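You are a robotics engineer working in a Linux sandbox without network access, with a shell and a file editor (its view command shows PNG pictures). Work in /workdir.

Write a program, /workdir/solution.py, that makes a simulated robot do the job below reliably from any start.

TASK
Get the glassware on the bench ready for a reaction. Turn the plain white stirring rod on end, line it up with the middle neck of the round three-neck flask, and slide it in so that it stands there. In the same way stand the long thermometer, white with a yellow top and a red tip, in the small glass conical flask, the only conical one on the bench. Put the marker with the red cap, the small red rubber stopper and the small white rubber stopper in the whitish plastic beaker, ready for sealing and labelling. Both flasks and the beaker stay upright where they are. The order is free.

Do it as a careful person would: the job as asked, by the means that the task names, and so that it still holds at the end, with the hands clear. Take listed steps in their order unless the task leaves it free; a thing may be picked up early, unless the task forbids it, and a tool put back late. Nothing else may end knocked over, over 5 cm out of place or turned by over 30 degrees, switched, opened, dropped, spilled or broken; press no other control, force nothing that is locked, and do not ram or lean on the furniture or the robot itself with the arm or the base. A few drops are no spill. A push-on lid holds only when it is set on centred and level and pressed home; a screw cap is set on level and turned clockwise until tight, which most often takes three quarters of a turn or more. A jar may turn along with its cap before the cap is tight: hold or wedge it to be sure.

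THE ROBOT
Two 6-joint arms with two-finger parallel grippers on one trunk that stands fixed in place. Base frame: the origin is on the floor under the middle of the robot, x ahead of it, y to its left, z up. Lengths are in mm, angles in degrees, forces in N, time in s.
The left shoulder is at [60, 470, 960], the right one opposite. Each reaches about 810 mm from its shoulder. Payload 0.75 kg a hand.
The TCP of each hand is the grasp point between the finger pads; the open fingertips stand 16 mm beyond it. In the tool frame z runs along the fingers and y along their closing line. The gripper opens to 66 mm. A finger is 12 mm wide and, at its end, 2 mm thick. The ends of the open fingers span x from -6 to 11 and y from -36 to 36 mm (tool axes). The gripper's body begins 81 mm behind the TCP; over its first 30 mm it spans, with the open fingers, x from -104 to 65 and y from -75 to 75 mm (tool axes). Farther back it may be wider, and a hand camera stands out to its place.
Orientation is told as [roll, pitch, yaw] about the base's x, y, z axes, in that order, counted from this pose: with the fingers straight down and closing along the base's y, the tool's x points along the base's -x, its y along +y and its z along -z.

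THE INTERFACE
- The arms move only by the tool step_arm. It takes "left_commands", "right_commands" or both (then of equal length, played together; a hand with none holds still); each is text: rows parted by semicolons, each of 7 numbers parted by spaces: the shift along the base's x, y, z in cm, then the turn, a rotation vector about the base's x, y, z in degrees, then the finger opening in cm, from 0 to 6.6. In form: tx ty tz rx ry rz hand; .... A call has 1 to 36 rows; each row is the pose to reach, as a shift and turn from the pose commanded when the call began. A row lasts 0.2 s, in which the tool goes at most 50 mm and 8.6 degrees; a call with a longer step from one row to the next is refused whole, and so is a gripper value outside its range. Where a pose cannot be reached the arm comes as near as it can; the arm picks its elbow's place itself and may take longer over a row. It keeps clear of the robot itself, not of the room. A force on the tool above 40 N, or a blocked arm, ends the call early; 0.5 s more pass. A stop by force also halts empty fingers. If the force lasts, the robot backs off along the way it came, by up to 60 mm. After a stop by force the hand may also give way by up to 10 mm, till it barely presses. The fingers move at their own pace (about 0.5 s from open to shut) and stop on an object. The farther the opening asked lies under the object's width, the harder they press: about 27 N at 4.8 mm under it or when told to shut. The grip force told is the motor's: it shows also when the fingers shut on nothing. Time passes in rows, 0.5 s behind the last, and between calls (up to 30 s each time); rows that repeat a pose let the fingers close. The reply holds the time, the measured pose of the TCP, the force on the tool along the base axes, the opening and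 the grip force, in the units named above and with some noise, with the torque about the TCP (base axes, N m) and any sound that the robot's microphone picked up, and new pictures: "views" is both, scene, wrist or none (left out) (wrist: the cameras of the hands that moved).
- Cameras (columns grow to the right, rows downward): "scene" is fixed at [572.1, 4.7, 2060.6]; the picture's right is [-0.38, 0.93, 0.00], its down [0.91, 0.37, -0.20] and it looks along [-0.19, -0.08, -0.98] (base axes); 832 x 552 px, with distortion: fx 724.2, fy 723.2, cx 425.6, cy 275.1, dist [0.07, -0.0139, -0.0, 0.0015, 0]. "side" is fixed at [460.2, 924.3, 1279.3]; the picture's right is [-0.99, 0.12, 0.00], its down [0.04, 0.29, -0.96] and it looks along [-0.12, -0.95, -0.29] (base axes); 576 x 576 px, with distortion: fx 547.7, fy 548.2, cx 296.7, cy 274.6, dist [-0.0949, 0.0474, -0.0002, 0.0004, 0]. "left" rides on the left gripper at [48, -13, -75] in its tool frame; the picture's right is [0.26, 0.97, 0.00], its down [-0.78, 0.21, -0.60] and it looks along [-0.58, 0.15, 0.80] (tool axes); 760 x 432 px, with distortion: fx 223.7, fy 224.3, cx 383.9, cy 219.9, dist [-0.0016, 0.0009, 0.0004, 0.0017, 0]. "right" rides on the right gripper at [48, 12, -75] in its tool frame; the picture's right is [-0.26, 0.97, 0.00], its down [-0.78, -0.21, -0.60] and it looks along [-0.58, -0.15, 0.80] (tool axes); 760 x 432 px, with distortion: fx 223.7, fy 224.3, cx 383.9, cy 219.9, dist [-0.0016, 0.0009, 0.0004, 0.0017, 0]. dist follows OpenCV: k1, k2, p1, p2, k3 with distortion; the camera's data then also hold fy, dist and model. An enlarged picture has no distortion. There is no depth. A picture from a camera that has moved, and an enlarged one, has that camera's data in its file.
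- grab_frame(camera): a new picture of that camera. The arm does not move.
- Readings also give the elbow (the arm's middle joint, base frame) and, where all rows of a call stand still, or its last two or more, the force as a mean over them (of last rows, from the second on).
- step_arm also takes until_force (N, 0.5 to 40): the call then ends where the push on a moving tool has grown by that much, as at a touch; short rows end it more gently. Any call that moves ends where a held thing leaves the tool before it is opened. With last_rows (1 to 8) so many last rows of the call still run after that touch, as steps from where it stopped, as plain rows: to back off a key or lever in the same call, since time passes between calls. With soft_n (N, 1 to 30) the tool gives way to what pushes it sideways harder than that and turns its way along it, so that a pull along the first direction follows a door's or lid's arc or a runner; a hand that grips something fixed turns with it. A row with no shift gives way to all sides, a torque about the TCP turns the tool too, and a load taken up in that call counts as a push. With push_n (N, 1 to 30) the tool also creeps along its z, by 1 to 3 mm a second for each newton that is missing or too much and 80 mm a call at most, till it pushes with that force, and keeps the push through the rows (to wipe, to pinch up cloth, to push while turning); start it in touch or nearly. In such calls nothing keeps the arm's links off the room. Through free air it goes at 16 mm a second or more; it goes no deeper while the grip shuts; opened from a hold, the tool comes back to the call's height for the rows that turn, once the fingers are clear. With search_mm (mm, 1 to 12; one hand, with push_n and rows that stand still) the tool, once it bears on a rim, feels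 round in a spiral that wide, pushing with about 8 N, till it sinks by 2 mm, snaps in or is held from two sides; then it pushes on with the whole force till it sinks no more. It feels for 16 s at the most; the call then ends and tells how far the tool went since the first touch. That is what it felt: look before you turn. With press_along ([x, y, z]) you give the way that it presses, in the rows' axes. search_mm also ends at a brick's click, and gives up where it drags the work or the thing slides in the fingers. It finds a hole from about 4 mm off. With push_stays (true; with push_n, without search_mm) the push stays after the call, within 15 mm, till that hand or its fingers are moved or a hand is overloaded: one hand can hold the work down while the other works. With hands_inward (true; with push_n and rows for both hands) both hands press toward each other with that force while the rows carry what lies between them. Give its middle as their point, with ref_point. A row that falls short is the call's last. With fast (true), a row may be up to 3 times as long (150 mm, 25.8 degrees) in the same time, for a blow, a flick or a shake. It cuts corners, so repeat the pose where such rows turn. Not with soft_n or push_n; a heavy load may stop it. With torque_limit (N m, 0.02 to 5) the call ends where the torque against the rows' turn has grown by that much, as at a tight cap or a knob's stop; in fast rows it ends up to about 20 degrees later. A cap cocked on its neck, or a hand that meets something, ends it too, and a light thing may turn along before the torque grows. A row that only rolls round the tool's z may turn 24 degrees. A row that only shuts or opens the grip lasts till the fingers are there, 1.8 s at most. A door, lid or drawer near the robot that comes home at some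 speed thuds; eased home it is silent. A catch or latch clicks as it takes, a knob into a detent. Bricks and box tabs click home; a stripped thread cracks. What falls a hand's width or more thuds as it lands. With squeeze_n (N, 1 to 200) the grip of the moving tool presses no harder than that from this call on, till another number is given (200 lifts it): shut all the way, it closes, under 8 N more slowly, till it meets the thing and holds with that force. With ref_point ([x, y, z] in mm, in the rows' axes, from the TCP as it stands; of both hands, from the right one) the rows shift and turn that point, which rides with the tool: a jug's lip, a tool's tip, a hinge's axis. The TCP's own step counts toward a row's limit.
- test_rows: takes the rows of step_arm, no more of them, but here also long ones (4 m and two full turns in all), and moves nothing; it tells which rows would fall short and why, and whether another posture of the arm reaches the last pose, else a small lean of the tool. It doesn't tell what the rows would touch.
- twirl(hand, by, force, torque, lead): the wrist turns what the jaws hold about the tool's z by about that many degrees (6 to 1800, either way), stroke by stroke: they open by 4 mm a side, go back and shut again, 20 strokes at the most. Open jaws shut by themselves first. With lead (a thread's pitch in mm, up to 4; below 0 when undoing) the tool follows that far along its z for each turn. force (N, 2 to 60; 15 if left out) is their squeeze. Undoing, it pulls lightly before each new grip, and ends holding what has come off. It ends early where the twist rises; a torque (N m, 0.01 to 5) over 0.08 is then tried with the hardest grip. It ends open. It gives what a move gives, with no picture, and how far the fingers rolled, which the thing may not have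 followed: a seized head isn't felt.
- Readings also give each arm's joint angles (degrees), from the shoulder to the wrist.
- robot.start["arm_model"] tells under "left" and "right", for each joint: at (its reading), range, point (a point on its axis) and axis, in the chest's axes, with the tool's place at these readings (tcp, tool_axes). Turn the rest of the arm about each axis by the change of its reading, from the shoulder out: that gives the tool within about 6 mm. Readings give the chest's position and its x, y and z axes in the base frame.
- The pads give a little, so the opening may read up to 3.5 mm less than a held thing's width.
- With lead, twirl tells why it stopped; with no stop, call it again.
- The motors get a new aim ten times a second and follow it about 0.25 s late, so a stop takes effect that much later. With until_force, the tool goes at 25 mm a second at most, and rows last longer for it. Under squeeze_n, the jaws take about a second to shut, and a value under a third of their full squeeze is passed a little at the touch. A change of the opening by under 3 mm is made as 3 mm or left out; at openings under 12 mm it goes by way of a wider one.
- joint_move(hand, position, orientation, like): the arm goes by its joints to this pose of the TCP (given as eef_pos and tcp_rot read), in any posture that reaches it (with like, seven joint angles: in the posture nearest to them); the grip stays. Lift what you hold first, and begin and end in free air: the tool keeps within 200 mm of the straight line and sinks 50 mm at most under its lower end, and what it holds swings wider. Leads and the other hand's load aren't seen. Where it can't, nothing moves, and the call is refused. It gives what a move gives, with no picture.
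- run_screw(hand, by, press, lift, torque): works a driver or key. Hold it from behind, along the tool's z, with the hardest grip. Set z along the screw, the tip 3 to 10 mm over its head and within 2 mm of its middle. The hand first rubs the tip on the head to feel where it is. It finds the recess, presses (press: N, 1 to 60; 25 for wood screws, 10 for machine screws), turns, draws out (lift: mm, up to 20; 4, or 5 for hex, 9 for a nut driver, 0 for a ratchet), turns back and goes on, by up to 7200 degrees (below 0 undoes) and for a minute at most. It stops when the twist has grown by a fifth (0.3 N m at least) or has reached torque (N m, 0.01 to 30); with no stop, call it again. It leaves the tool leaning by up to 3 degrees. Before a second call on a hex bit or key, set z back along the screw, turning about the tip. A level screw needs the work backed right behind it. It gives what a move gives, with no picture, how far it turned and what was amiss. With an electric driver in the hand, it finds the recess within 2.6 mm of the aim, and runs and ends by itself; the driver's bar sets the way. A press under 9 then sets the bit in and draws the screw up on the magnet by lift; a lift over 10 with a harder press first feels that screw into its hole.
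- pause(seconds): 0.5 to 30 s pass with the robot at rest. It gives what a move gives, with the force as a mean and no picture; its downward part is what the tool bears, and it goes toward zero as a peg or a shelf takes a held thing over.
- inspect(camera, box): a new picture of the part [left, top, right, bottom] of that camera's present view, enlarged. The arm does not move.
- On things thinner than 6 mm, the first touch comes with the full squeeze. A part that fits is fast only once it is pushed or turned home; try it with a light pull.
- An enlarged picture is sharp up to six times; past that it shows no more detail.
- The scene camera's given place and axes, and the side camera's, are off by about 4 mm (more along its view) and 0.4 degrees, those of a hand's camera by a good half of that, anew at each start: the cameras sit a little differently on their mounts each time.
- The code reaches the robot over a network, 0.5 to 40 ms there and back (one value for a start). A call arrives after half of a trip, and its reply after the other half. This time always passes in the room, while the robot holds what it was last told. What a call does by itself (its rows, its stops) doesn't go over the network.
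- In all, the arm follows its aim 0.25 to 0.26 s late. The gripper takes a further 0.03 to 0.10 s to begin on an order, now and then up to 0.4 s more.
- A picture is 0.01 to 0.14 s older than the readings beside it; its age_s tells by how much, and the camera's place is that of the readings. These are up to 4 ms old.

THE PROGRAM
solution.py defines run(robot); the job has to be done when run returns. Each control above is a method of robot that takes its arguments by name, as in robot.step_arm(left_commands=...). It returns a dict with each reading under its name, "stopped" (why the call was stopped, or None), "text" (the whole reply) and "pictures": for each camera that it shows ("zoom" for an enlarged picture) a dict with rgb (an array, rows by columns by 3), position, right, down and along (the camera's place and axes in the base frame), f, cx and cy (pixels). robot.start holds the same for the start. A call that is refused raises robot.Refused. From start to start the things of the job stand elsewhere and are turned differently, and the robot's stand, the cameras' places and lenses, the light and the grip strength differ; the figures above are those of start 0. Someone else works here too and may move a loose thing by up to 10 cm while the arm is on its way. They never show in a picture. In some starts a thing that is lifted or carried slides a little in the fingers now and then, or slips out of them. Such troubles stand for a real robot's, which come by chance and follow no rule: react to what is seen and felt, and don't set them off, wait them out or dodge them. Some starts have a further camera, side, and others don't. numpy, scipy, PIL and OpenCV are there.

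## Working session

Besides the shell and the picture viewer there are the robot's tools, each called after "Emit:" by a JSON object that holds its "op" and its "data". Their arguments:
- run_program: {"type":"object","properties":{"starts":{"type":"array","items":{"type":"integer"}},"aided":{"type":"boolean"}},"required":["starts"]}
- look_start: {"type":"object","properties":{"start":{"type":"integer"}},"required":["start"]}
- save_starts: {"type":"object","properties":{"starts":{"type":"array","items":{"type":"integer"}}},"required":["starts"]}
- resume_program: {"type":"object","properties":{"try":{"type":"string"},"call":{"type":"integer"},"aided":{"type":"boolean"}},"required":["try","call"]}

Start 0 reads:
time: 0.0
left_eef_pos: [262.8, 124.1, 1193.9]
left_tcp_rot: [0.6, 0.3, 0.0]
left_wrist_force: [-0.9, 0.7, -0.9]
left_torque: [-0.08, -0.03, 0.01]
left_grip_width: 66.0
left_gripper_force: 0.1
left_joint angles: [59.6, 19.7, 0.0, 35.5, 0.0, 125.5, 59.6]
left_elbow: [139.1, 334.0, 1222.0]
right_eef_pos: [300.7, -469.9, 1158.0]
right_tcp_rot: [-0.1, 0.4, -0.1]
right_wrist_force: [0.3, 0.0, 0.2]
right_torque: [-0.03, 0.01, 0.0]
right_grip_width: 66.0
right_gripper_force: 0.1
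right_joint angles: [0.1, -19.2, 0.0, 90.8, -0.1, 108.9, 0.1]
right_elbow: [17.0, -470.0, 1263.0]
chest position: [0.1, 0.0, 960.0]
chest axes: [[1.0, 0.0, 0.0], [0.0, 1.0, 0.0], [0.0, 0.0, 1.0]]
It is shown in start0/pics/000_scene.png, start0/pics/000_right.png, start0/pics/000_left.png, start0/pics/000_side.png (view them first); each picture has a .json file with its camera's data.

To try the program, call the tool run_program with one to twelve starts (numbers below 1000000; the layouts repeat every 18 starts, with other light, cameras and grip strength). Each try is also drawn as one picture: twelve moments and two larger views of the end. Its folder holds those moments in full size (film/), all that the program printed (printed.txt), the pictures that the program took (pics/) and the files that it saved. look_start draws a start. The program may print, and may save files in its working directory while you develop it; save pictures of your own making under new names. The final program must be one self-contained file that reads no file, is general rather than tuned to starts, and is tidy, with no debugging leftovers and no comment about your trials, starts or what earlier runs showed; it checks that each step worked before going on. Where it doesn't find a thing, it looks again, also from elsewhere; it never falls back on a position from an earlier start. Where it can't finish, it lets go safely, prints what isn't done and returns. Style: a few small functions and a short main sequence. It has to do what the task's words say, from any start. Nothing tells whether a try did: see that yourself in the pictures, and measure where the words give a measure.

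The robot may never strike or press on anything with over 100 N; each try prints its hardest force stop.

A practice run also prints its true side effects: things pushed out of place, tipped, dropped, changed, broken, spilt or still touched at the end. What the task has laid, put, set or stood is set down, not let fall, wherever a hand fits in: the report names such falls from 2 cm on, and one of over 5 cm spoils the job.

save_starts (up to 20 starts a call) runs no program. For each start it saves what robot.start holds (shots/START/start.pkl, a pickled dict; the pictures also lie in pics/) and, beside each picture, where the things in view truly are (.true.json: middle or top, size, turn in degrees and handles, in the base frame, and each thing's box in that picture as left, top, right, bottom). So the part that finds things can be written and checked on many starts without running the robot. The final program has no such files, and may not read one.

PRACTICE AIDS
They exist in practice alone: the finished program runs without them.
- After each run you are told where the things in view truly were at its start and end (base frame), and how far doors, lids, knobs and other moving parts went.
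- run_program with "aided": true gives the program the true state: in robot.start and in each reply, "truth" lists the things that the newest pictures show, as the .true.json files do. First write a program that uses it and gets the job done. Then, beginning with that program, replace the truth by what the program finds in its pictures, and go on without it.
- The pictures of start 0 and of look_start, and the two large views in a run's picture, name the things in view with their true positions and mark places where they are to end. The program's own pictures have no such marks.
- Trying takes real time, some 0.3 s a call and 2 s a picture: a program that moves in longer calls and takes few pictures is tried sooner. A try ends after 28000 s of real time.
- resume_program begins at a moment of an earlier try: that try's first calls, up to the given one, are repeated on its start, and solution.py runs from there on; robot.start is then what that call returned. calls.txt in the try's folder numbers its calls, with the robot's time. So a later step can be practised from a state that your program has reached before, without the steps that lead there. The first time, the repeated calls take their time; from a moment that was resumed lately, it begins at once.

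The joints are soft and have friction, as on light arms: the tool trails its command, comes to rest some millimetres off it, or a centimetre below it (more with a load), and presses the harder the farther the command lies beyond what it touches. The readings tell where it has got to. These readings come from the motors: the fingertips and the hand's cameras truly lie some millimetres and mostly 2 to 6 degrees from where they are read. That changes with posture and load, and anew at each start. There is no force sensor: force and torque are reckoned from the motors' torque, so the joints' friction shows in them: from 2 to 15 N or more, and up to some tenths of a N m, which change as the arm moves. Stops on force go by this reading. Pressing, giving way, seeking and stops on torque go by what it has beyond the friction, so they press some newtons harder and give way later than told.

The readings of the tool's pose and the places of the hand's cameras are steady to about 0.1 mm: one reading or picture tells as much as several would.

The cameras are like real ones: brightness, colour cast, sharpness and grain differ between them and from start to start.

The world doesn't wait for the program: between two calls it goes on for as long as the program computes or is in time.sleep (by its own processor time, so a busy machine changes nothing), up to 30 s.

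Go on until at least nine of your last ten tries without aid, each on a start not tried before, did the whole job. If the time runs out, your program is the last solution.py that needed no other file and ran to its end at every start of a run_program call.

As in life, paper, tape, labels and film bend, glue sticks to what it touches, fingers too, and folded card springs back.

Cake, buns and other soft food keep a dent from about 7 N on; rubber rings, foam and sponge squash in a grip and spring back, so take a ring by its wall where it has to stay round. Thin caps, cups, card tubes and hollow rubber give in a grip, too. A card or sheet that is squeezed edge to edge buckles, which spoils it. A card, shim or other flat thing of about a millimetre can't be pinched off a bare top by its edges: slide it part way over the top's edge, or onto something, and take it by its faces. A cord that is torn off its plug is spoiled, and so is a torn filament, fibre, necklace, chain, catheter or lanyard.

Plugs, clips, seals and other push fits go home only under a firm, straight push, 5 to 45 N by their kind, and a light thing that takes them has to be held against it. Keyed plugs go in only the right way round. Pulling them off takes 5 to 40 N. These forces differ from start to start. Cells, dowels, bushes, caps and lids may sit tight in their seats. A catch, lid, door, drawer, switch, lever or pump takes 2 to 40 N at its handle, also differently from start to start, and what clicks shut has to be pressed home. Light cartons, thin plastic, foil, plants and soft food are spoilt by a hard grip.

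```bash
cd /workdir; ls -la . start0 start0/*; cat start0/pics/*.json; nproc; free -g; python3 -c "import cv2, scipy, numpy; print(cv2.__version__, scipy.__version__, numpy.__version__)"; pip list 2>/dev/null
```

```text
.:
total 16
drwxr-xr-x  4 agent agent 4096 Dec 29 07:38 .
drwxr-xr-x 22 root  root  4096 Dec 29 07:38 ..
drwxr-xr-x  2 agent agent 4096 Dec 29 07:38 pics
drwxr-xr-x  3 agent agent 4096 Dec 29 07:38 start0

start0:
total 12
drwxr-xr-x 3 agent agent 4096 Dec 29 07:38 .
drwxr-xr-x 4 agent agent 4096 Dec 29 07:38 ..
drwxr-xr-x 2 agent agent 4096 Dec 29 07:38 pics

start0/pics:
total 2184
drwxr-xr-x 2 agent agent   4096 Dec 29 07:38 .
drwxr-xr-x 3 agent agent   4096 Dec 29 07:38 ..
-rw-r--r-- 1 agent agent    273 Jan  1  1970 000_left.json
-rw-r--r-- 1 agent agent 479525 Jan  1  1970 000_left.png
-rw-r--r-- 1 agent agent    274 Jan  1  1970 000_right.json
-rw-r--r-- 1 agent agent 465086 Jan  1  1970 000_right.png
-rw-r--r-- 1 agent agent    268 Jan  1  1970 000_scene.json
-rw-r--r-- 1 agent agent 755766 Jan  1  1970 000_scene.png
-rw-r--r-- 1 agent agent    274 Jan  1  1970 000_side.json
-rw-r--r-- 1 agent agent 502036 Jan  1  1970 000_side.png
{"position": [215.6, 110.9, 1269.2], "right": [-0.2552, 0.9668, 0.0105], "down": [0.7786, 0.199, 0.5952], "along": [0.5733, 0.1601, -0.8035], "f": 223.7, "cx": 383.9, "cy": 219.9, "fy": 224.3, "dist": [-0.0016, 0.0009, 0.0004, 0.0017, 0], "model": "radial", "age_s": 0.097}{"position": [253.7, -457.5, 1233.5], "right": [0.258, 0.9661, -0.0026], "down": [0.7794, -0.2065, 0.5916], "along": [0.571, -0.1547, -0.8062], "f": 223.7, "cx": 383.9, "cy": 219.9, "fy": 224.3, "dist": [-0.0016, 0.0009, 0.0004, 0.0017, 0], "model": "radial", "age_s": 0.11}{"position": [572.1, 4.7, 2060.6], "right": [-0.3788, 0.9255, 0.0], "down": [0.9059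, 0.3708, -0.2046], "along": [-0.1893, -0.0775, -0.9789], "f": 724.2, "cx": 425.6, "cy": 275.1, "fy": 723.2, "dist": [0.07, -0.0139, -0.0, 0.0015, 0], "model": "radial", "age_s": 0.128}{"position": [460.2, 924.3, 1279.3], "right": [-0.9926, 0.1212, 0.0], "down": [0.0351, 0.2872, -0.9572], "along": [-0.116, -0.9502, -0.2893], "f": 547.7, "cx": 296.7, "cy": 274.6, "fy": 548.2, "dist": [-0.0949, 0.0474, -0.0002, 0.0004, 0], "model": "radial", "age_s": 0.118}2
               total        used        free      shared  buff/cache   available
Mem:               3           0           3           0           0           3
Swap:              0           0           0
4.12.0 1.16.1 2.3.5
```

View /workdir/start0/pics/000_scene.png

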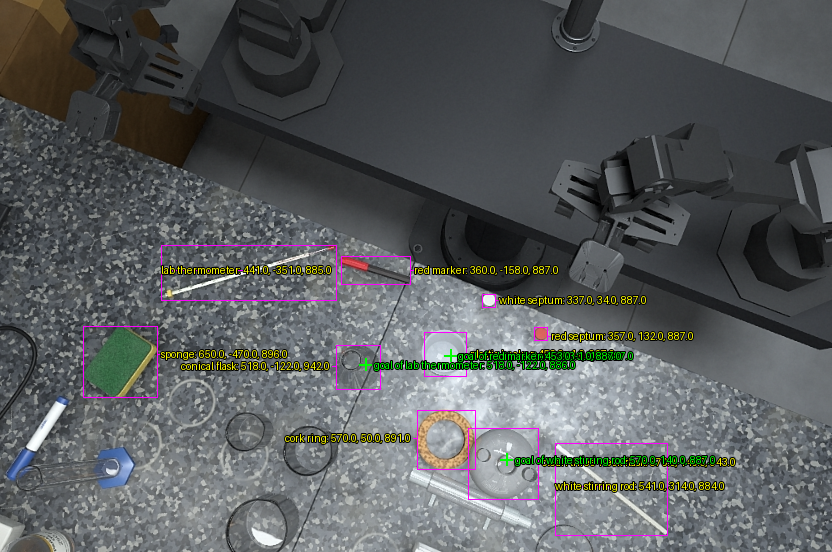

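View /workdir/start0/pics/000_right.png

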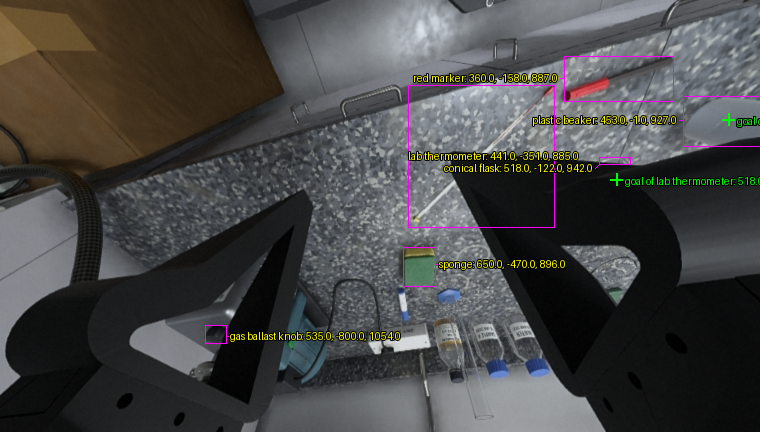

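View /workdir/start0/pics/000_left.png

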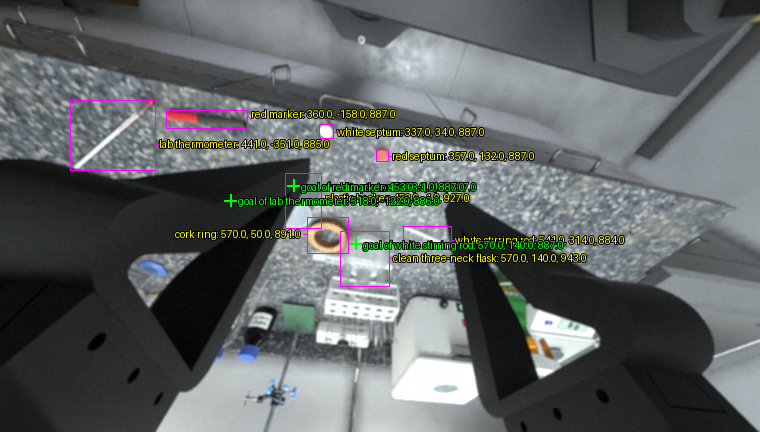

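View /workdir/start0/pics/000_side.png

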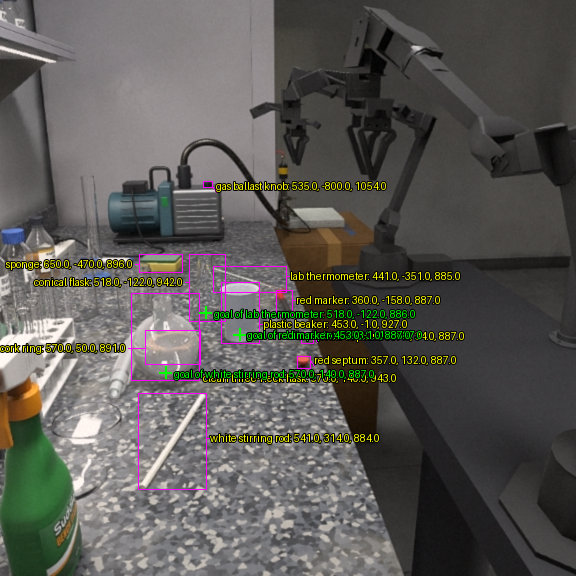

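Emit:
{"op": "save_starts", "data": {"starts": [0,1,2,3,4,5,6,7,8,9,10,11,12,13,14,15,16,17]}}

```text
shots/0: start.pkl, pics/000_scene.true.json, pics/000_right.true.json, pics/000_left.true.json, pics/000_side.true.json
shots/1: start.pkl, pics/000_scene.true.json, pics/000_right.true.json, pics/000_left.true.json, pics/000_side.true.json
shots/2: start.pkl, pics/000_scene.true.json, pics/000_right.true.json, pics/000_left.true.json, pics/000_side.true.json
shots/3: start.pkl, pics/000_scene.true.json, pics/000_right.true.json, pics/000_left.true.json, pics/000_side.true.json
shots/4: start.pkl, pics/000_scene.true.json, pics/000_right.true.json, pics/000_left.true.json, pics/000_side.true.json
shots/5: start.pkl, pics/000_scene.true.json, pics/000_right.true.json, pics/000_left.true.json, pics/000_side.true.json
shots/6: start.pkl, pics/000_scene.true.json, pics/000_right.true.json, pics/000_left.true.json, pics/000_side.true.json
shots/7: start.pkl, pics/000_scene.true.json, pics/000_right.true.json, pics/000_left.true.json, pics/000_side.true.json
shots/8: start.pkl, pics/000_scene.true.json, pics/000_right.true.json, pics/000_left.true.json, pics/000_side.true.json
shots/9: start.pkl, pics/000_scene.true.json, pics/000_right.true.json, pics/000_left.true.json, pics/000_side.true.json
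shots/10: start.pkl, pics/000_scene.true.json, pics/000_right.true.json, pics/000_left.true.json, pics/000_side.true.json
shots/11: start.pkl, pics/000_scene.true.json, pics/000_right.true.json, pics/000_left.true.json, pics/000_side.true.json
shots/12: start.pkl, pics/000_scene.true.json, pics/000_right.true.json, pics/000_left.true.json, pics/000_side.true.json
shots/13: start.pkl, pics/000_scene.true.json, pics/000_right.true.json, pics/000_left.true.json, pics/000_side.true.json
shots/14: start.pkl, pics/000_scene.true.json, pics/000_right.true.json, pics/000_left.true.json, pics/000_side.true.json
shots/15: start.pkl, pics/000_scene.true.json, pics/000_right.true.json, pics/000_left.true.json, pics/000_side.true.json
shots/16: start.pkl, pics/000_scene.true.json, pics/000_right.true.json, pics/000_left.true.json, pics/000_side.true.json
shots/17: start.pkl, pics/000_scene.true.json, pics/000_right.true.json, pics/000_left.true.json, pics/000_side.true.json
```

```bash
cd /workdir; ls shots/0 shots/0/pics shots/1/pics; cat shots/0/pics/000_scene.true.json; echo; python3 -c "
import pickle
s=pickle.load(open('shots/0/start.pkl','rb'))
for k,v in s.items():
    if k=='pictures':
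        for c,p in v.items():
            print(c,{kk:(vv.shape if hasattr(vv,'shape') else vv) for kk,vv in p.items()})
    else: print(k,':',v)
"
```

```text
shots/0:
pics
start.pkl

shots/0/pics:
000_left.json
000_left.png
000_left.true.json
000_right.json
000_right.png
000_right.true.json
000_scene.json
000_scene.png
000_scene.true.json
000_side.json
000_side.png
000_side.true.json

shots/1/pics:
000_left.json
000_left.png
000_left.true.json
000_right.json
000_right.png
000_right.true.json
000_scene.json
000_scene.png
000_scene.true.json
000_side.json
000_side.png
000_side.true.json
{"time_s": 0.0, "things": [{"name": "red septum", "centre": [357.0, 132.0, 887.0], "size": [21.0, 21.0, 15.0], "yaw": 32.0, "tilt": 0, "foot_top_z": [880.0, 895.0], "box": [534, 327, 547, 340]}, {"name": "plastic beaker", "centre": [453.0, -1.0, 927.0], "size": [68.0, 65.0, 94.0], "yaw": 54.0, "tilt": 0, "foot_top_z": [880.0, 974.0], "box": [424, 332, 466, 376]}, {"name": "white septum", "centre": [337.0, 34.0, 887.0], "size": [21.0, 21.0, 15.0], "yaw": 69.0, "tilt": 0, "foot_top_z": [880.0, 895.0], "box": [482, 294, 495, 307]}, {"name": "red marker", "centre": [360.0, -158.0, 887.0], "size": [14.0, 118.0, 14.0], "yaw": -175.0, "tilt": 1, "foot_top_z": [879.0, 894.0], "box": [341, 256, 410, 284]}, {"name": "white stirring rod", "centre": [541.0, 314.0, 884.0], "size": [8.0, 205.0, 8.0], "yaw": 164.0, "tilt": 0, "foot_top_z": [880.0, 888.0], "box": [555, 443, 667, 535]}, {"name": "clean three-neck flask", "centre": [570.0, 140.0, 943.0], "size": [102.0, 102.0, 127.0], "yaw": -90.0, "tilt": 0, "foot_top_z": [880.0, 1007.0], "box": [468, 428, 538, 499]}, {"name": "lab thermometer", "centre": [441.0, -351.0, 885.0], "size": [300.0, 11.0, 11.0], "yaw": -51.0, "tilt": 0, "foot_top_z": [880.0,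 891.0], "box": [161, 245, 336, 300]}, {"name": "conical flask", "centre": [518.0, -122.0, 942.0], "size": [71.0, 71.0, 123.0], "yaw": -86.0, "tilt": 0, "foot_top_z": [880.0, 1003.0], "box": [336, 345, 380, 389]}, {"name": "gas ballast knob", "centre": [535.0, -800.0, 1054.0], "handles": [[535.0, -800.0, 1055.0]], "moves": "turns", "axis": [0.0, 0.0, 1.0], "pivot": [535.0, -800.0, 1045.0], "now": 0.0, "shut_open": [0.0, 180.0]}, {"name": "sponge", "centre": [650.0, -470.0, 896.0], "corners": [[699.0, -448.0, 883.0], [611.0, -433.0, 883.0], [601.0, -492.0, 897.0], [689.0, -507.0, 909.0]], "top_z": 912.0, "box": [83, 326, 157, 397]}, {"name": "cork ring", "centre": [570.0, 50.0, 891.0], "size": [90.0, 90.0, 22.0], "yaw": -90.0, "tilt": 0, "foot_top_z": [880.0, 902.0], "box": [417, 410, 475, 469]}]}
stopped : None
text : time: 0.0
left_eef_pos: [262.8, 124.1, 1193.9]
left_tcp_rot: [0.6, 0.3, 0.0]
left_wrist_force: [-0.9, 0.7, -0.9]
left_torque: [-0.08, -0.03, 0.01]
left_grip_width: 66.0
left_gripper_force: 0.1
left_joint angles: [59.6, 19.7, 0.0, 35.5, 0.0, 125.5, 59.6]
left_elbow: [139.1, 334.0, 1222.0]
right_eef_pos: [300.7, -469.9, 1158.0]
right_tcp_rot: [-0.1, 0.4, -0.1]
right_wrist_force: [0.3, 0.0, 0.2]
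right_torque: [-0.03, 0.01, 0.0]
right_grip_width: 66.0
right_gripper_force: 0.1
right_joint angles: [0.1, -19.2, 0.0, 90.8, -0.1, 108.9, 0.1]
right_elbow: [17.0, -470.0, 1263.0]
chest position: [0.1, 0.0, 960.0]
chest axes: [[1.0, 0.0, 0.0], [0.0, 1.0, 0.0], [0.0, 0.0, 1.0]]
time : 0.0
left_eef_pos : [262.8, 124.1, 1193.9]
left_tcp_rot : [0.6, 0.3, 0.0]
left_wrist_force : [-0.9, 0.7, -0.9]
left_torque : [-0.08, -0.03, 0.01]
left_grip_width : 66.0
left_gripper_force : 0.1
left_joint angles : [59.6, 19.7, 0.0, 35.5, 0.0, 125.5, 59.6]
left_elbow : [139.1, 334.0, 1222.0]
right_eef_pos : [300.7, -469.9, 1158.0]
right_tcp_rot : [-0.1, 0.4, -0.1]
right_wrist_force : [0.3, 0.0, 0.2]
right_torque : [-0.03, 0.01, 0.0]
right_grip_width : 66.0
right_gripper_force : 0.1
right_joint angles : [0.1, -19.2, 0.0, 90.8, -0.1, 108.9, 0.1]
right_elbow : [17.0, -470.0, 1263.0]
chest position : [0.1, 0.0, 960.0]
chest axes : [[1.0, 0.0, 0.0], [0.0, 1.0, 0.0], [0.0, 0.0, 1.0]]
scene {'position': (3,), 'right': (3,), 'down': (3,), 'along': (3,), 'f': 724.2, 'cx': 425.6, 'cy': 275.1, 'fy': 723.2, 'dist': (5,), 'model': 'radial', 'age_s': 0.128, 'rgb': (552, 832, 3)}
right {'position': (3,), 'right': (3,), 'down': (3,), 'along': (3,), 'f': 223.7, 'cx': 383.9, 'cy': 219.9, 'fy': 224.3, 'dist': (5,), 'model': 'radial', 'age_s': 0.11, 'rgb': (432, 760, 3)}
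left {'position': (3,), 'right': (3,), 'down': (3,), 'along': (3,), 'f': 223.7, 'cx': 383.9, 'cy': 219.9, 'fy': 224.3, 'dist': (5,), 'model': 'radial', 'age_s': 0.097, 'rgb': (432, 760, 3)}
side {'position': (3,), 'right': (3,), 'down': (3,), 'along': (3,), 'f': 547.7, 'cx': 296.7, 'cy': 274.6, 'fy': 548.2, 'dist': (5,), 'model': 'radial', 'age_s': 0.118, 'rgb': (576, 576, 3)}
arm_model : {'left': {'at': [59.63, 19.67, 0.0, 35.5, -0.01, 125.47, 59.58], 'range': [[-175.0, 175.0], [-104.0, 70.0], [0.0, 0.0], [2.0, 178.0], [-175.0, 175.0], [-105.0, 126.0], [-175.0, 175.0]], 'point': [[60.0, 470.0, -48.0], [60.0, 470.0, 0.0], [60.0, 470.0, 0.0], [139.4, 334.5, 262.4], [222.4, 192.8, 376.7], [263.9, 122.0, 433.8], [263.3, 123.0, 329.0]], 'axis': [[0.0, 0.0, -1.0], [0.8628, 0.5055, 0.0], [0.0, 0.0, 0.0], [0.8628, 0.5055, 0.0], [-0.415, 0.7083, -0.5711], [0.8627, 0.5056, 0.0002], [0.0055, -0.0098, 0.9999]], 'slides': [False, False, False, False, False, False, False], 'tcp': [262.9, 124.0, 234.0], 'tool_axes': [[-1.0, 0.0, 0.0047], [0.0001, 1.0, 0.0098], [-0.0047, 0.0098, -0.9999]]}, 'right': {'at': [0.09, -19.22, 0.0, 90.79, -0.07, 108.88, 0.1], 'range': [[-175.0, 175.0], [-104.0, 70.0], [0.0, 0.0], [2.0, 178.0], [-175.0, 175.0], [-105.0, 126.0], [-175.0, 175.0]], 'point': [[60.0, -470.0, -48.1], [60.0, -470.0, 0.0], [60.0, -470.0, 0.0], [17.5, -470.1, 302.9], [207.2, -469.8, 366.1], [302.1, -469.6, 397.8], [301.3, -469.7, 293.0]], 'axis': [[0.0, 0.0, 1.0], [-0.0016, 1.0, 0.0], [0.0, 0.0, 0.0], [-0.0016, 1.0, 0.0], [0.9487, 0.0016, 0.3162], [-0.0012, 1.0, -0.0012], [-0.0077, -0.0012, -1.0]], 'slides': [False, False, False, False, False, False, False], 'tcp': [300.6, -469.8, 198.0], 'tool_axes': [[-1.0, 0.0013, 0.0069], [0.0013, 1.0, -0.0012], [-0.0069, -0.0012, -1.0]]}}
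```

```bash
cd /workdir; cat > tab.py <<'E'
import json,glob,pickle,sys
for s in sorted(int(x.split('/')[1]) for x in glob.glob('shots/*')):
    T={}
    for f in glob.glob(f'shots/{s}/pics/*.true.json'):
        for t in json.load(open(f))['things']: T[t['name']]=t
    st=pickle.load(open(f'shots/{s}/start.pkl','rb'))
    print('== ',s,list(st['pictures']),'L',st['left_eef_pos'],'R',st['right_eef_pos'],'cam',st['pictures']['scene']['position'],st['pictures']['scene']['f'],st['pictures']['scene']['rgb'].shape, st['pictures']['left']['f'],st['pictures']['left']['rgb'].shape,st['chest position'])
    for n in sorted(T):
        t=T[n]
        print('   ',n,t.get('centre'),t.get('size'),t.get('yaw'),t.get('tilt'),t.get('foot_top_z'))
E
python3 tab.py
```

```text
==  0 ['scene', 'right', 'left', 'side'] L [262.8, 124.1, 1193.9] R [300.7, -469.9, 1158.0] cam [ 572.1    4.7 2060.6] 724.2 (552, 832, 3) 223.7 (432, 760, 3) [0.1, 0.0, 960.0]
    clean three-neck flask [570.0, 140.0, 943.0] [102.0, 102.0, 127.0] -90.0 0 [880.0, 1007.0]
    conical flask [518.0, -122.0, 942.0] [71.0, 71.0, 123.0] -86.0 0 [880.0, 1003.0]
    cork ring [570.0, 50.0, 891.0] [90.0, 90.0, 22.0] -90.0 0 [880.0, 902.0]
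    gas ballast knob [535.0, -800.0, 1054.0] None None None None
    lab thermometer [441.0, -351.0, 885.0] [300.0, 11.0, 11.0] -51.0 0 [880.0, 891.0]
    plastic beaker [453.0, -1.0, 927.0] [68.0, 65.0, 94.0] 54.0 0 [880.0, 974.0]
    red marker [360.0, -158.0, 887.0] [14.0, 118.0, 14.0] -175.0 1 [879.0, 894.0]
    red septum [357.0, 132.0, 887.0] [21.0, 21.0, 15.0] 32.0 0 [880.0, 895.0]
    sponge [650.0, -470.0, 896.0] None None None None
    white septum [337.0, 34.0, 887.0] [21.0, 21.0, 15.0] 69.0 0 [880.0, 895.0]
    white stirring rod [541.0, 314.0, 884.0] [8.0, 205.0, 8.0] 164.0 0 [880.0, 888.0]
==  1 ['scene', 'right', 'left', 'side'] L [292.6, 201.0, 1194.8] R [300.6, -470.8, 1158.4] cam [ 588.8  -85.3 2062.7] 735.4 (552, 832, 3) 223.7 (432, 760, 3) [0.0, -0.3, 960.1]
    clean three-neck flask [470.0, 190.0, 943.0] [102.0, 102.0, 127.0] -90.0 0 [880.0, 1007.0]
    conical flask [449.0, -81.0, 942.0] [71.0, 71.0, 123.0] 71.0 0 [880.0, 1003.0]
    cork ring [470.0, 100.0, 891.0] [90.0, 90.0, 22.0] -90.0 0 [880.0, 902.0]
    lab thermometer [351.0, -211.0, 885.0] [300.0, 11.0, 11.0] 0.0 0 [880.0, 891.0]
    plastic beaker [312.0, -55.0, 927.0] [68.0, 65.0, 94.0] 23.0 0 [880.0, 974.0]
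    red marker [267.0, -164.0, 887.0] [14.0, 118.0, 14.0] -80.0 1 [879.0, 895.0]
    red septum [362.0, 147.0, 887.0] [21.0, 21.0, 15.0] -135.0 0 [880.0, 895.0]
    sponge [550.0, -420.0, 896.0] None None None None
    straight condenser [546.0, 168.0, 892.0] [32.0, 52.0, 195.0] 180.0 90 [868.0, 915.0]
    test tube [639.0, 289.0, 959.0] [150.0, 17.0, 17.0] 158.0 92 [883.0, 1034.0]
    vacuum pump switch [565.0, -704.0, 1010.0] None None None None
    white septum [235.0, 116.0, 887.0] [21.0, 21.0, 15.0] -144.0 0 [880.0, 895.0]
    white stirring rod [472.0, 375.0, 884.0] [8.0, 205.0, 8.0] -179.0 0 [880.0, 888.0]
==  2 ['scene', 'right', 'left', 'side'] L [300.9, 469.7, 1191.8] R [298.0, -191.9, 1194.4] cam [ 612.    40.6 2048.3] 666.5 (552, 832, 3) 223.7 (432, 760, 3) [-0.0, 0.2, 959.9]
    bench cleaner bottle [540.0, 470.0, 992.0] [99.0, 52.0, 225.0] -90.0 0 [880.0, 1105.0]
    bench cleaner bottle trigger [540.0, 501.0, 1060.0] None None None None
    clean three-neck flask [470.0, 90.0, 943.0] [102.0, 102.0, 127.0] -90.0 0 [880.0, 1007.0]
    conical flask [330.0, -101.0, 942.0] [71.0, 71.0, 123.0] -83.0 0 [880.0, 1003.0]
    cork ring [470.0, 0.0, 891.0] [90.0, 90.0, 22.0] -90.0 0 [880.0, 902.0]
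    lab balance tare button [622.0, 640.0, 941.0] None None None None
    lab beaker [570.0, -280.0, 918.0] [60.0, 57.0, 76.0] -50.0 0 [880.0, 956.0]
    lab thermometer [344.0, -383.0, 885.0] [300.0, 11.0, 11.0] 92.0 0 [880.0, 891.0]
    plastic beaker [286.0, 3.0, 927.0] [68.0, 65.0, 94.0] -61.0 0 [880.0, 974.0]
    red marker [341.0, -167.0, 887.0] [14.0, 118.0, 14.0] -94.0 1 [879.0, 894.0]
    red septum [239.0, 81.0, 887.0] [21.0, 21.0, 15.0] 115.0 0 [880.0, 895.0]
    watch glass [550.0, 350.0, 885.0] [80.0, 80.0, 11.0] -90.0 0 [880.0, 891.0]
    white septum [362.0, 57.0, 887.0] [21.0, 21.0, 15.0] 57.0 0 [880.0, 895.0]
    white stirring rod [347.0, 189.0, 884.0] [8.0, 205.0, 8.0] 167.0 0 [880.0, 888.0]
==  3 ['scene', 'right', 'left', 'side'] L [257.1, 135.3, 1193.1] R [300.6, -470.4, 1158.3] cam [ 747.1 -152.  2272.5] 735.4 (552, 832, 3) 223.7 (432, 760, 3) [-0.1, 0.1, 959.9]
    clean three-neck flask [470.0, 190.0, 943.0] [102.0, 102.0, 127.0] -90.0 0 [880.0, 1007.0]
    conical flask [459.0, -40.0, 942.0] [71.0, 71.0, 123.0] -80.0 0 [880.0, 1003.0]
    cork ring [470.0, 100.0, 891.0] [90.0, 90.0, 22.0] -90.0 0 [880.0, 902.0]
    gas ballast knob [435.0, -750.0, 1054.0] None None None None
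    lab thermometer [362.0, -301.0, 885.0] [300.0, 11.0, 11.0] 1.0 0 [880.0, 891.0]
    plastic beaker [269.0, 143.0, 927.0] [68.0, 65.0, 94.0] -73.0 0 [880.0, 974.0]
    red marker [278.0, -103.0, 887.0] [14.0, 118.0, 14.0] 110.0 1 [879.0, 894.0]
    red septum [339.0, 206.0, 887.0] [21.0, 21.0, 15.0] -51.0 0 [880.0, 895.0]
    sample drawer [406.0, -440.0, 734.0] None None None None
    sponge [550.0, -420.0, 896.0] None None None None
    straight condenser [546.0, 168.0, 892.0] [32.0, 52.0, 195.0] 180.0 90 [868.0, 915.0]
    test tube [643.0, 168.0, 959.0] [150.0, 17.0, 17.0] 107.0 92 [884.0, 1034.0]
    vacuum pump [565.0, -774.0, 997.0] [149.0, 350.0, 235.0] -90.0 0 [880.0, 1115.0]
    vacuum pump switch [565.0, -704.0, 1010.0] None None None None
    white septum [355.0, 103.0, 887.0] [21.0, 21.0, 15.0] 111.0 0 [880.0, 895.0]
    white stirring rod [364.0, 285.0, 884.0] [8.0, 205.0, 8.0] -82.0 0 [880.0, 888.0]
==  4 ['scene', 'right', 'left', 'side'] L [301.1, 469.6, 1192.2] R [262.6, -124.0, 1193.6] cam [ 405.2  -89.5 2084.7] 729.4 (552, 832, 3) 223.7 (432, 760, 3) [-0.0, -0.0, 959.8]
    bench cleaner bottle [640.0, 520.0, 992.0] [99.0, 52.0, 225.0] -90.0 0 [880.0, 1105.0]
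    bench cleaner bottle trigger [640.0, 551.0, 1060.0] None None None None
    clean three-neck flask [570.0, 140.0, 943.0] [102.0, 102.0, 127.0] -90.0 0 [880.0, 1007.0]
    conical flask [518.0, -59.0, 942.0] [71.0, 71.0, 123.0] 37.0 0 [880.0, 1003.0]
    lab thermometer [463.0, -315.0, 885.0] [300.0, 11.0, 11.0] -89.0 0 [880.0, 891.0]
    plastic beaker [344.0, -25.0, 927.0] [68.0, 65.0, 94.0] -89.0 0 [880.0, 974.0]
    red marker [336.0, -190.0, 887.0] [14.0, 118.0, 14.0] 10.0 1 [879.0, 894.0]
    red septum [446.0, 107.0, 887.0] [21.0, 21.0, 15.0] -108.0 0 [880.0, 895.0]
    white septum [430.0, -2.0, 887.0] [21.0, 21.0, 15.0] -81.0 0 [880.0, 895.0]
    white stirring rod [491.0, 193.0, 884.0] [8.0, 205.0, 8.0] -179.0 0 [880.0, 888.0]
==  5 ['scene', 'right', 'left', 'side'] L [300.7, 470.4, 1158.0] R [300.4, -469.8, 1158.2] cam [  32.2 -153.8 1970.8] 676.6 (552, 832, 3) 223.7 (432, 760, 3) [0.1, -0.2, 960.2]
    bench cleaner bottle [590.0, 570.0, 992.0] [99.0, 52.0, 225.0] -90.0 0 [880.0, 1105.0]
    bench cleaner bottle trigger [590.0, 601.0, 1060.0] None None None None
    clean three-neck flask [520.0, 190.0, 943.0] [102.0, 102.0, 127.0] -90.0 0 [880.0, 1007.0]
    conical flask [481.0, -185.0, 942.0] [71.0, 71.0, 123.0] 156.0 0 [880.0, 1003.0]
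    gas ballast knob [485.0, -750.0, 1054.0] None None None None
    lab thermometer [389.0, -228.0, 885.0] [300.0, 11.0, 11.0] 101.0 0 [880.0, 891.0]
    petri dish [610.0, 330.0, 887.0] [88.0, 88.0, 14.0] -90.0 0 [880.0, 894.0]
    plastic beaker [401.0, 40.0, 927.0] [68.0, 65.0, 94.0] -178.0 0 [880.0, 974.0]
    red marker [367.0, -35.0, 887.0] [14.0, 118.0, 14.0] 83.0 1 [879.0, 894.0]
    red septum [333.0, 53.0, 887.0] [21.0, 21.0, 15.0] 61.0 0 [880.0, 895.0]
    sponge [600.0, -420.0, 896.0] None None None None
    vacuum pump switch [615.0, -704.0, 1010.0] None None None None
    watch glass [600.0, 450.0, 885.0] [80.0, 80.0, 11.0] -90.0 0 [880.0, 891.0]
    white septum [352.0, 138.0, 887.0] [21.0, 21.0, 15.0] 98.0 0 [880.0, 895.0]
    white stirring rod [404.0, 286.0, 884.0] [8.0, 205.0, 8.0] -165.0 0 [880.0, 888.0]
==  6 ['scene', 'right', 'left', 'side'] L [293.8, 199.0, 1194.2] R [300.5, -470.0, 1158.4] cam [ 644.     6.6 2047.7] 735.4 (552, 832, 3) 223.7 (432, 760, 3) [0.0, 0.1, 960.0]
    clean three-neck flask [570.0, 190.0, 943.0] [102.0, 102.0, 127.0] -90.0 0 [880.0, 1007.0]
    conical flask [492.0, -127.0, 942.0] [71.0, 71.0, 123.0] -31.0 0 [880.0, 1003.0]
    cork ring [570.0, 100.0, 891.0] [90.0, 90.0, 22.0] -90.0 0 [880.0, 902.0]
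    gas ballast knob [535.0, -750.0, 1054.0] None None None None
    lab thermometer [430.0, -288.0, 885.0] [300.0, 11.0, 11.0] 145.0 0 [880.0, 891.0]
    plastic beaker [405.0, 108.0, 927.0] [68.0, 65.0, 94.0] -157.0 0 [880.0, 974.0]
    red marker [392.0, -59.0, 887.0] [14.0, 118.0, 14.0] -168.0 1 [879.0, 894.0]
    red septum [476.0, -10.0, 887.0] [21.0, 21.0, 15.0] 156.0 0 [880.0, 895.0]
    sponge [650.0, -420.0, 896.0] None None None None
    white septum [362.0, 206.0, 887.0] [21.0, 21.0, 15.0] 81.0 0 [880.0, 895.0]
    white stirring rod [420.0, 375.0, 884.0] [8.0, 205.0, 8.0] 175.0 0 [880.0, 888.0]
==  7 ['scene', 'right', 'left', 'side'] L [260.3, 128.8, 1194.3] R [300.5, -470.1, 1158.3] cam [ 634.9   84.8 2340.7] 735.4 (552, 832, 3) 223.7 (432, 760, 3) [0.0, 0.0, 959.9]
    clean three-neck flask [570.0, 190.0, 943.0] [102.0, 102.0, 127.0] -90.0 0 [880.0, 1007.0]
    conical flask [540.0, -143.0, 942.0] [71.0, 71.0, 123.0] 92.0 0 [880.0, 1003.0]
    cork ring [570.0, 100.0, 891.0] [90.0, 90.0, 22.0] -90.0 0 [880.0, 902.0]
    gas ballast knob [535.0, -750.0, 1054.0] None None None None
    lab thermometer [424.0, -312.0, 885.0] [300.0, 11.0, 11.0] -74.0 0 [880.0, 891.0]
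    plastic beaker [456.0, 17.0, 927.0] [68.0, 65.0, 94.0] -25.0 0 [880.0, 974.0]
    red marker [372.0, -6.0, 887.0] [14.0, 118.0, 14.0] -13.0 1 [879.0, 894.0]
    red septum [350.0, 103.0, 887.0] [21.0, 21.0, 15.0] 46.0 0 [880.0, 895.0]
    sponge [650.0, -420.0, 896.0] None None None None
    white septum [479.0, 146.0, 887.0] [21.0, 21.0, 15.0] -150.0 0 [880.0, 895.0]
    white stirring rod [496.0, 270.0, 884.0] [8.0, 205.0, 8.0] 97.0 0 [880.0, 888.0]
==  8 ['scene', 'right', 'left', 'side'] L [260.3, 129.0, 1194.3] R [305.5, -180.6, 1194.0] cam [ 437.5  167.4 1994.1] 680.8 (552, 832, 3) 223.7 (432, 760, 3) [0.0, 0.1, 959.9]
    clean three-neck flask [570.0, 90.0, 943.0] [102.0, 102.0, 127.0] -90.0 0 [880.0, 1007.0]
    conical flask [554.0, -103.0, 942.0] [71.0, 71.0, 123.0] 180.0 0 [880.0, 1003.0]
    cork ring [570.0, 0.0, 891.0] [90.0, 90.0, 22.0] -90.0 0 [880.0, 902.0]
    lab beaker [660.0, -180.0, 927.0] [75.0, 71.0, 95.0] -90.0 0 [880.0, 975.0]
    lab thermometer [453.0, -291.0, 885.0] [300.0, 11.0, 11.0] -176.0 0 [880.0, 891.0]
    plastic beaker [418.0, -38.0, 927.0] [68.0, 65.0, 94.0] -24.0 0 [880.0, 974.0]
    red marker [435.0, -171.0, 887.0] [14.0, 118.0, 14.0] -64.0 1 [879.0, 894.0]
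    red septum [446.0, 33.0, 887.0] [21.0, 21.0, 15.0] -156.0 0 [880.0, 895.0]
    white septum [374.0, 90.0, 887.0] [21.0, 21.0, 15.0] -124.0 0 [880.0, 895.0]
    white stirring rod [560.0, 252.0, 884.0] [8.0, 205.0, 8.0] -16.0 0 [880.0, 888.0]
==  9 ['scene', 'right', 'left', 'side'] L [261.5, 126.1, 1193.8] R [300.8, -469.9, 1158.0] cam [ 698.3   66.2 2011.7] 692.3 (552, 832, 3) 223.7 (432, 760, 3) [-0.0, -0.1, 960.2]
    clean three-neck flask [570.0, 140.0, 943.0] [102.0, 102.0, 127.0] -90.0 0 [880.0, 1007.0]
    conical flask [489.0, -128.0, 942.0] [71.0, 71.0, 123.0] -56.0 0 [880.0, 1003.0]
    cork ring [570.0, 50.0, 891.0] [90.0, 90.0, 22.0] -90.0 0 [880.0, 902.0]
    gas ballast knob [535.0, -800.0, 1054.0] None None None None
    lab thermometer [456.0, -325.0, 885.0] [300.0, 11.0, 11.0] -21.0 0 [880.0, 891.0]
    plastic beaker [370.0, -55.0, 927.0] [68.0, 65.0, 94.0] -149.0 0 [880.0, 974.0]
    red marker [458.0, -218.0, 887.0] [14.0, 118.0, 14.0] -91.0 1 [879.0, 894.0]
    red septum [366.0, 46.0, 887.0] [21.0, 21.0, 15.0] 115.0 0 [880.0, 895.0]
    sponge [650.0, -470.0, 896.0] None None None None
    white septum [333.0, 255.0, 887.0] [21.0, 21.0, 15.0] 133.0 0 [880.0, 895.0]
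    white stirring rod [472.0, 336.0, 884.0] [8.0, 205.0, 8.0] -8.0 0 [880.0, 888.0]
==  10 ['scene', 'right', 'left', 'side'] L [300.9, 469.8, 1189.8] R [257.3, -134.0, 1193.9] cam [ 527.3  -20.5 2087. ] 674.6 (552, 832, 3) 223.7 (432, 760, 3) [0.1, 0.0, 959.9]
    bench cleaner bottle [640.0, 520.0, 992.0] [99.0, 52.0, 225.0] -90.0 0 [880.0, 1105.0]
    bench cleaner bottle trigger [640.0, 551.0, 1060.0] None None None None
    clean three-neck flask [570.0, 140.0, 943.0] [102.0, 102.0, 127.0] -90.0 0 [880.0, 1007.0]
    conical flask [527.0, -52.0, 942.0] [71.0, 71.0, 123.0] 177.0 0 [880.0, 1003.0]
    lab thermometer [429.0, -367.0, 885.0] [300.0, 11.0, 11.0] -25.0 0 [880.0, 891.0]
    plastic beaker [379.0, -87.0, 927.0] [68.0, 65.0, 94.0] 137.0 0 [880.0, 974.0]
    red marker [444.0, -216.0, 887.0] [14.0, 118.0, 14.0] -84.0 1 [879.0, 894.0]
    red septum [468.0, 51.0, 887.0] [21.0, 21.0, 15.0] -135.0 0 [880.0, 895.0]
    white septum [343.0, 66.0, 887.0] [21.0, 21.0, 15.0] -16.0 0 [880.0, 895.0]
    white stirring rod [384.0, 191.0, 884.0] [8.0, 205.0, 8.0] -16.0 0 [880.0, 888.0]
==  11 ['scene', 'right', 'left', 'side'] L [301.1, 469.7, 1189.5] R [304.6, -181.5, 1194.1] cam [ 486.1  203.7 2064. ] 735.4 (552, 832, 3) 223.7 (432, 760, 3) [0.2, -0.1, 960.1]
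    bench cleaner bottle [540.0, 470.0, 992.0] [99.0, 52.0, 225.0] -90.0 0 [880.0, 1105.0]
    bench cleaner bottle trigger [540.0, 501.0, 1060.0] None None None None
    clean three-neck flask [470.0, 90.0, 943.0] [102.0, 102.0, 127.0] -90.0 0 [880.0, 1007.0]
    conical flask [399.0, -193.0, 942.0] [71.0, 71.0, 123.0] -134.0 0 [880.0, 1003.0]
    cork ring [470.0, 0.0, 891.0] [90.0, 90.0, 22.0] -90.0 0 [880.0, 902.0]
    lab balance tare button [621.0, 640.0, 941.0] None None None None
    lab beaker [570.0, -280.0, 918.0] [60.0, 57.0, 76.0] -50.0 0 [880.0, 956.0]
    lab thermometer [487.0, -263.0, 885.0] [300.0, 11.0, 11.0] -93.0 0 [880.0, 891.0]
    plastic beaker [349.0, -27.0, 927.0] [68.0, 65.0, 94.0] 30.0 0 [880.0, 974.0]
    red marker [277.0, -185.0, 887.0] [14.0, 118.0, 14.0] 74.0 1 [879.0, 894.0]
    red septum [392.0, 80.0, 887.0] [21.0, 21.0, 15.0] 30.0 0 [880.0, 895.0]
    straight condenser [546.0, 68.0, 892.0] [32.0, 52.0, 195.0] 180.0 90 [868.0, 915.0]
    watch glass [550.0, 350.0, 885.0] [80.0, 80.0, 11.0] -90.0 0 [880.0, 891.0]
    white septum [275.0, 29.0, 887.0] [21.0, 21.0, 15.0] -1.0 0 [880.0, 895.0]
    white stirring rod [293.0, 200.0, 884.0] [8.0, 205.0, 8.0] 40.0 0 [880.0, 888.0]
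==  12 ['scene', 'right', 'left', 'side'] L [257.7, 134.1, 1194.0] R [300.3, -470.3, 1158.4] cam [ 649.  -295.6 2005.3] 637.1 (552, 832, 3) 223.7 (432, 760, 3) [0.2, -0.1, 959.9]
    clean three-neck flask [570.0, 190.0, 943.0] [102.0, 102.0, 127.0] -90.0 0 [880.0, 1007.0]
    conical flask [478.0, -114.0, 942.0] [71.0, 71.0, 123.0] 20.0 0 [880.0, 1003.0]
    cork ring [570.0, 100.0, 891.0] [90.0, 90.0, 22.0] -90.0 0 [880.0, 902.0]
    gas ballast knob [535.0, -750.0, 1054.0] None None None None
    lab thermometer [477.0, -333.0, 885.0] [300.0, 11.0, 11.0] 95.0 0 [880.0, 891.0]
    plastic beaker [430.0, 22.0, 927.0] [68.0, 65.0, 94.0] 88.0 0 [880.0, 974.0]
    red marker [368.0, -165.0, 887.0] [14.0, 118.0, 14.0] 154.0 1 [879.0, 894.0]
    red septum [488.0, 137.0, 887.0] [21.0, 21.0, 15.0] 85.0 0 [880.0, 895.0]
    sponge [650.0, -420.0, 896.0] None None None None
    white septum [400.0, 229.0, 887.0] [21.0, 21.0, 15.0] 85.0 0 [880.0, 895.0]
    white stirring rod [510.0, 352.0, 884.0] [8.0, 205.0, 8.0] -152.0 0 [880.0, 888.0]
==  13 ['scene', 'right', 'left', 'side'] L [295.0, 196.8, 1194.3] R [300.6, -469.8, 1158.2] cam [ 170.8 -159.1 2038.9] 658.0 (552, 832, 3) 223.7 (432, 760, 3) [-0.1, -0.1, 960.1]
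    clean three-neck flask [470.0, 190.0, 943.0] [102.0, 102.0, 127.0] -90.0 0 [880.0, 1007.0]
    conical flask [398.0, -67.0, 942.0] [71.0, 71.0, 123.0] 117.0 0 [880.0, 1003.0]
    cork ring [470.0, 100.0, 891.0] [90.0, 90.0, 22.0] -90.0 0 [880.0, 902.0]
    gas ballast knob [435.0, -750.0, 1054.0] None None None None
    lab thermometer [335.0, -200.0, 885.0] [300.0, 11.0, 11.0] -17.0 0 [880.0, 891.0]
    plastic beaker [254.0, 91.0, 927.0] [68.0, 65.0, 94.0] 56.0 0 [880.0, 974.0]
    red marker [300.0, -53.0, 887.0] [14.0, 118.0, 14.0] -157.0 1 [879.0, 894.0]
    red septum [348.0, 66.0, 887.0] [21.0, 21.0, 15.0] 95.0 0 [880.0, 895.0]
    sponge [550.0, -420.0, 896.0] None None None None
    straight condenser [546.0, 168.0, 892.0] [32.0, 52.0, 195.0] 180.0 90 [868.0, 915.0]
    test tube [639.0, 259.0, 959.0] [150.0, 17.0, 17.0] 158.0 92 [883.0, 1034.0]
    vacuum pump switch [565.0, -704.0, 1010.0] None None None None
    white septum [290.0, 271.0, 887.0] [21.0, 21.0, 15.0] -4.0 0 [880.0, 895.0]
    white stirring rod [382.0, 272.0, 884.0] [8.0, 205.0, 8.0] -2.0 0 [880.0, 888.0]
==  14 ['scene', 'right', 'left', 'side'] L [300.5, 469.9, 1158.5] R [300.6, -469.8, 1158.2] cam [ 372.2  299.9 2050.5] 667.7 (552, 832, 3) 223.7 (432, 760, 3) [-0.0, 0.2, 959.9]
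    bench cleaner bottle [590.0, 520.0, 992.0] [99.0, 52.0, 225.0] -90.0 0 [880.0, 1105.0]
    bench cleaner bottle trigger [590.0, 551.0, 1060.0] None None None None
    clean three-neck flask [520.0, 140.0, 943.0] [102.0, 102.0, 127.0] -90.0 0 [880.0, 1007.0]
    conical flask [476.0, -153.0, 942.0] [71.0, 71.0, 123.0] 21.0 0 [880.0, 1003.0]
    gas ballast knob [485.0, -800.0, 1054.0] None None None None
    lab thermometer [456.0, -388.0, 885.0] [300.0, 11.0, 11.0] -7.0 0 [880.0, 891.0]
    plastic beaker [320.0, -31.0, 927.0] [68.0, 65.0, 94.0] 180.0 0 [880.0, 974.0]
    red marker [334.0, -136.0, 887.0] [14.0, 118.0, 14.0] -135.0 1 [879.0, 894.0]
    red septum [428.0, 63.0, 887.0] [21.0, 21.0, 15.0] 177.0 0 [880.0, 895.0]
    sponge [600.0, -470.0, 896.0] None None None None
    vacuum pump switch [615.0, -754.0, 1010.0] None None None None
    watch glass [600.0, 400.0, 885.0] [80.0, 80.0, 11.0] -90.0 0 [880.0, 891.0]
    white septum [429.0, 152.0, 887.0] [21.0, 21.0, 15.0] -31.0 0 [880.0, 895.0]
    white stirring rod [416.0, 329.0, 884.0] [8.0, 205.0, 8.0] 64.0 0 [880.0, 888.0]
==  15 ['scene', 'right', 'left', 'side'] L [300.1, 470.2, 1157.8] R [300.6, -470.0, 1158.0] cam [ 654.5  -66.7 2031.1] 650.4 (552, 832, 3) 223.7 (432, 760, 3) [0.1, 0.1, 960.0]
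    bench cleaner bottle [540.0, 520.0, 992.0] [99.0, 52.0, 225.0] -90.0 0 [880.0, 1105.0]
    bench cleaner bottle trigger [540.0, 551.0, 1060.0] None None None None
    centrifuge speed knob [641.0, 390.0, 912.0] None None None None
    clean three-neck flask [470.0, 140.0, 943.0] [102.0, 102.0, 127.0] -90.0 0 [880.0, 1007.0]
    conical flask [465.0, -115.0, 942.0] [71.0, 71.0, 123.0] -96.0 0 [880.0, 1003.0]
    gas ballast knob [435.0, -800.0, 1054.0] None None None None
    lab thermometer [401.0, -325.0, 885.0] [300.0, 11.0, 11.0] -116.0 0 [880.0, 891.0]
    petri dish [560.0, 280.0, 887.0] [88.0, 88.0, 14.0] -90.0 0 [880.0, 894.0]
    plastic beaker [283.0, -7.0, 927.0] [68.0, 65.0, 94.0] -104.0 0 [880.0, 974.0]
    red marker [254.0, -215.0, 887.0] [14.0, 118.0, 14.0] 142.0 1 [879.0, 894.0]
    red septum [436.0, -26.0, 887.0] [21.0, 21.0, 15.0] -98.0 0 [880.0, 895.0]
    sponge [550.0, -470.0, 896.0] None None None None
    vacuum pump switch [565.0, -754.0, 1010.0] None None None None
    watch glass [550.0, 400.0, 885.0] [80.0, 80.0, 11.0] -90.0 0 [880.0, 891.0]
    white septum [392.0, 62.0, 887.0] [21.0, 21.0, 15.0] 70.0 0 [880.0, 895.0]
    white stirring rod [474.0, 318.0, 884.0] [8.0, 205.0, 8.0] 0.0 0 [880.0, 888.0]
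==  16 ['scene', 'right', 'left', 'side'] L [300.8, 469.8, 1190.7] R [253.9, -140.6, 1194.0] cam [ 407.8  410.9 1987.9] 686.9 (552, 832, 3) 223.7 (432, 760, 3) [-0.1, -0.1, 960.1]
    bench cleaner bottle [540.0, 470.0, 992.0] [99.0, 52.0, 225.0] -90.0 0 [880.0, 1105.0]
    bench cleaner bottle trigger [540.0, 501.0, 1060.0] None None None None
    clean three-neck flask [470.0, 90.0, 943.0] [102.0, 102.0, 127.0] -90.0 0 [880.0, 1007.0]
    conical flask [464.0, -198.0, 942.0] [71.0, 71.0, 123.0] -29.0 0 [880.0, 1003.0]
    cork ring [470.0, 0.0, 891.0] [90.0, 90.0, 22.0] -90.0 0 [880.0, 902.0]
    lab balance tare button [621.0, 640.0, 941.0] None None None None
    lab beaker [570.0, -280.0, 918.0] [60.0, 57.0, 76.0] -50.0 0 [880.0, 956.0]
    lab thermometer [337.0, -287.0, 885.0] [300.0, 11.0, 11.0] -178.0 0 [880.0, 891.0]
    plastic beaker [324.0, -1.0, 927.0] [68.0, 65.0, 94.0] 78.0 0 [880.0, 974.0]
    red marker [253.0, -191.0, 887.0] [14.0, 118.0, 14.0] -147.0 1 [879.0, 894.0]
    red septum [251.0, 84.0, 887.0] [21.0, 21.0, 15.0] -39.0 0 [880.0, 895.0]
    watch glass [550.0, 350.0, 885.0] [80.0, 80.0, 11.0] -90.0 0 [880.0, 891.0]
    white septum [316.0, 107.0, 887.0] [21.0, 21.0, 15.0] -144.0 0 [880.0, 895.0]
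    white stirring rod [319.0, 246.0, 884.0] [8.0, 205.0, 8.0] -141.0 0 [880.0, 888.0]
==  17 ['scene', 'right', 'left', 'side'] L [256.2, 136.4, 1193.6] R [300.7, -469.9, 1158.2] cam [ 598.5   52.8 1999.2] 734.1 (552, 832, 3) 223.7 (432, 760, 3) [0.0, 0.0, 960.0]
    clean three-neck flask [520.0, 190.0, 943.0] [102.0, 102.0, 127.0] -90.0 0 [880.0, 1007.0]
    conical flask [444.0, -70.0, 942.0] [71.0, 71.0, 123.0] 103.0 0 [880.0, 1003.0]
    cork ring [520.0, 100.0, 891.0] [90.0, 90.0, 22.0] -90.0 0 [880.0, 902.0]
    gas ballast knob [485.0, -750.0, 1054.0] None None None None
    lab thermometer [494.0, -265.0, 885.0] [300.0, 11.0, 11.0] -177.0 0 [880.0, 891.0]
    plastic beaker [367.0, 60.0, 927.0] [68.0, 65.0, 94.0] 112.0 0 [880.0, 974.0]
    red marker [389.0, -162.0, 887.0] [14.0, 118.0, 14.0] -83.0 1 [879.0, 894.0]
    red septum [282.0, 176.0, 887.0] [21.0, 21.0, 15.0] -117.0 0 [880.0, 895.0]
    sponge [600.0, -420.0, 896.0] None None None None
    straight condenser [596.0, 168.0, 892.0] [32.0, 52.0, 195.0] 180.0 90 [868.0, 915.0]
    vacuum pump switch [615.0, -704.0, 1010.0] None None None None
    white septum [285.0, 247.0, 887.0] [21.0, 21.0, 15.0] -173.0 0 [880.0, 895.0]
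    white stirring rod [391.0, 359.0, 884.0] [8.0, 205.0, 8.0] 83.0 0 [880.0, 888.0]
```

```bash
cd /workdir; mkdir -p v; python3 -c "
from PIL import Image
for k in range(3):
    W=Image.new('RGB',(832*2,552*3))
    for i in range(6):
        W.paste(Image.open(f'shots/{k*6+i}/pics/000_scene.png'),((i%2)*832,(i//2)*552))
    W.save(f'v/sc{k}.png')
"
```

```text
(no output)
```

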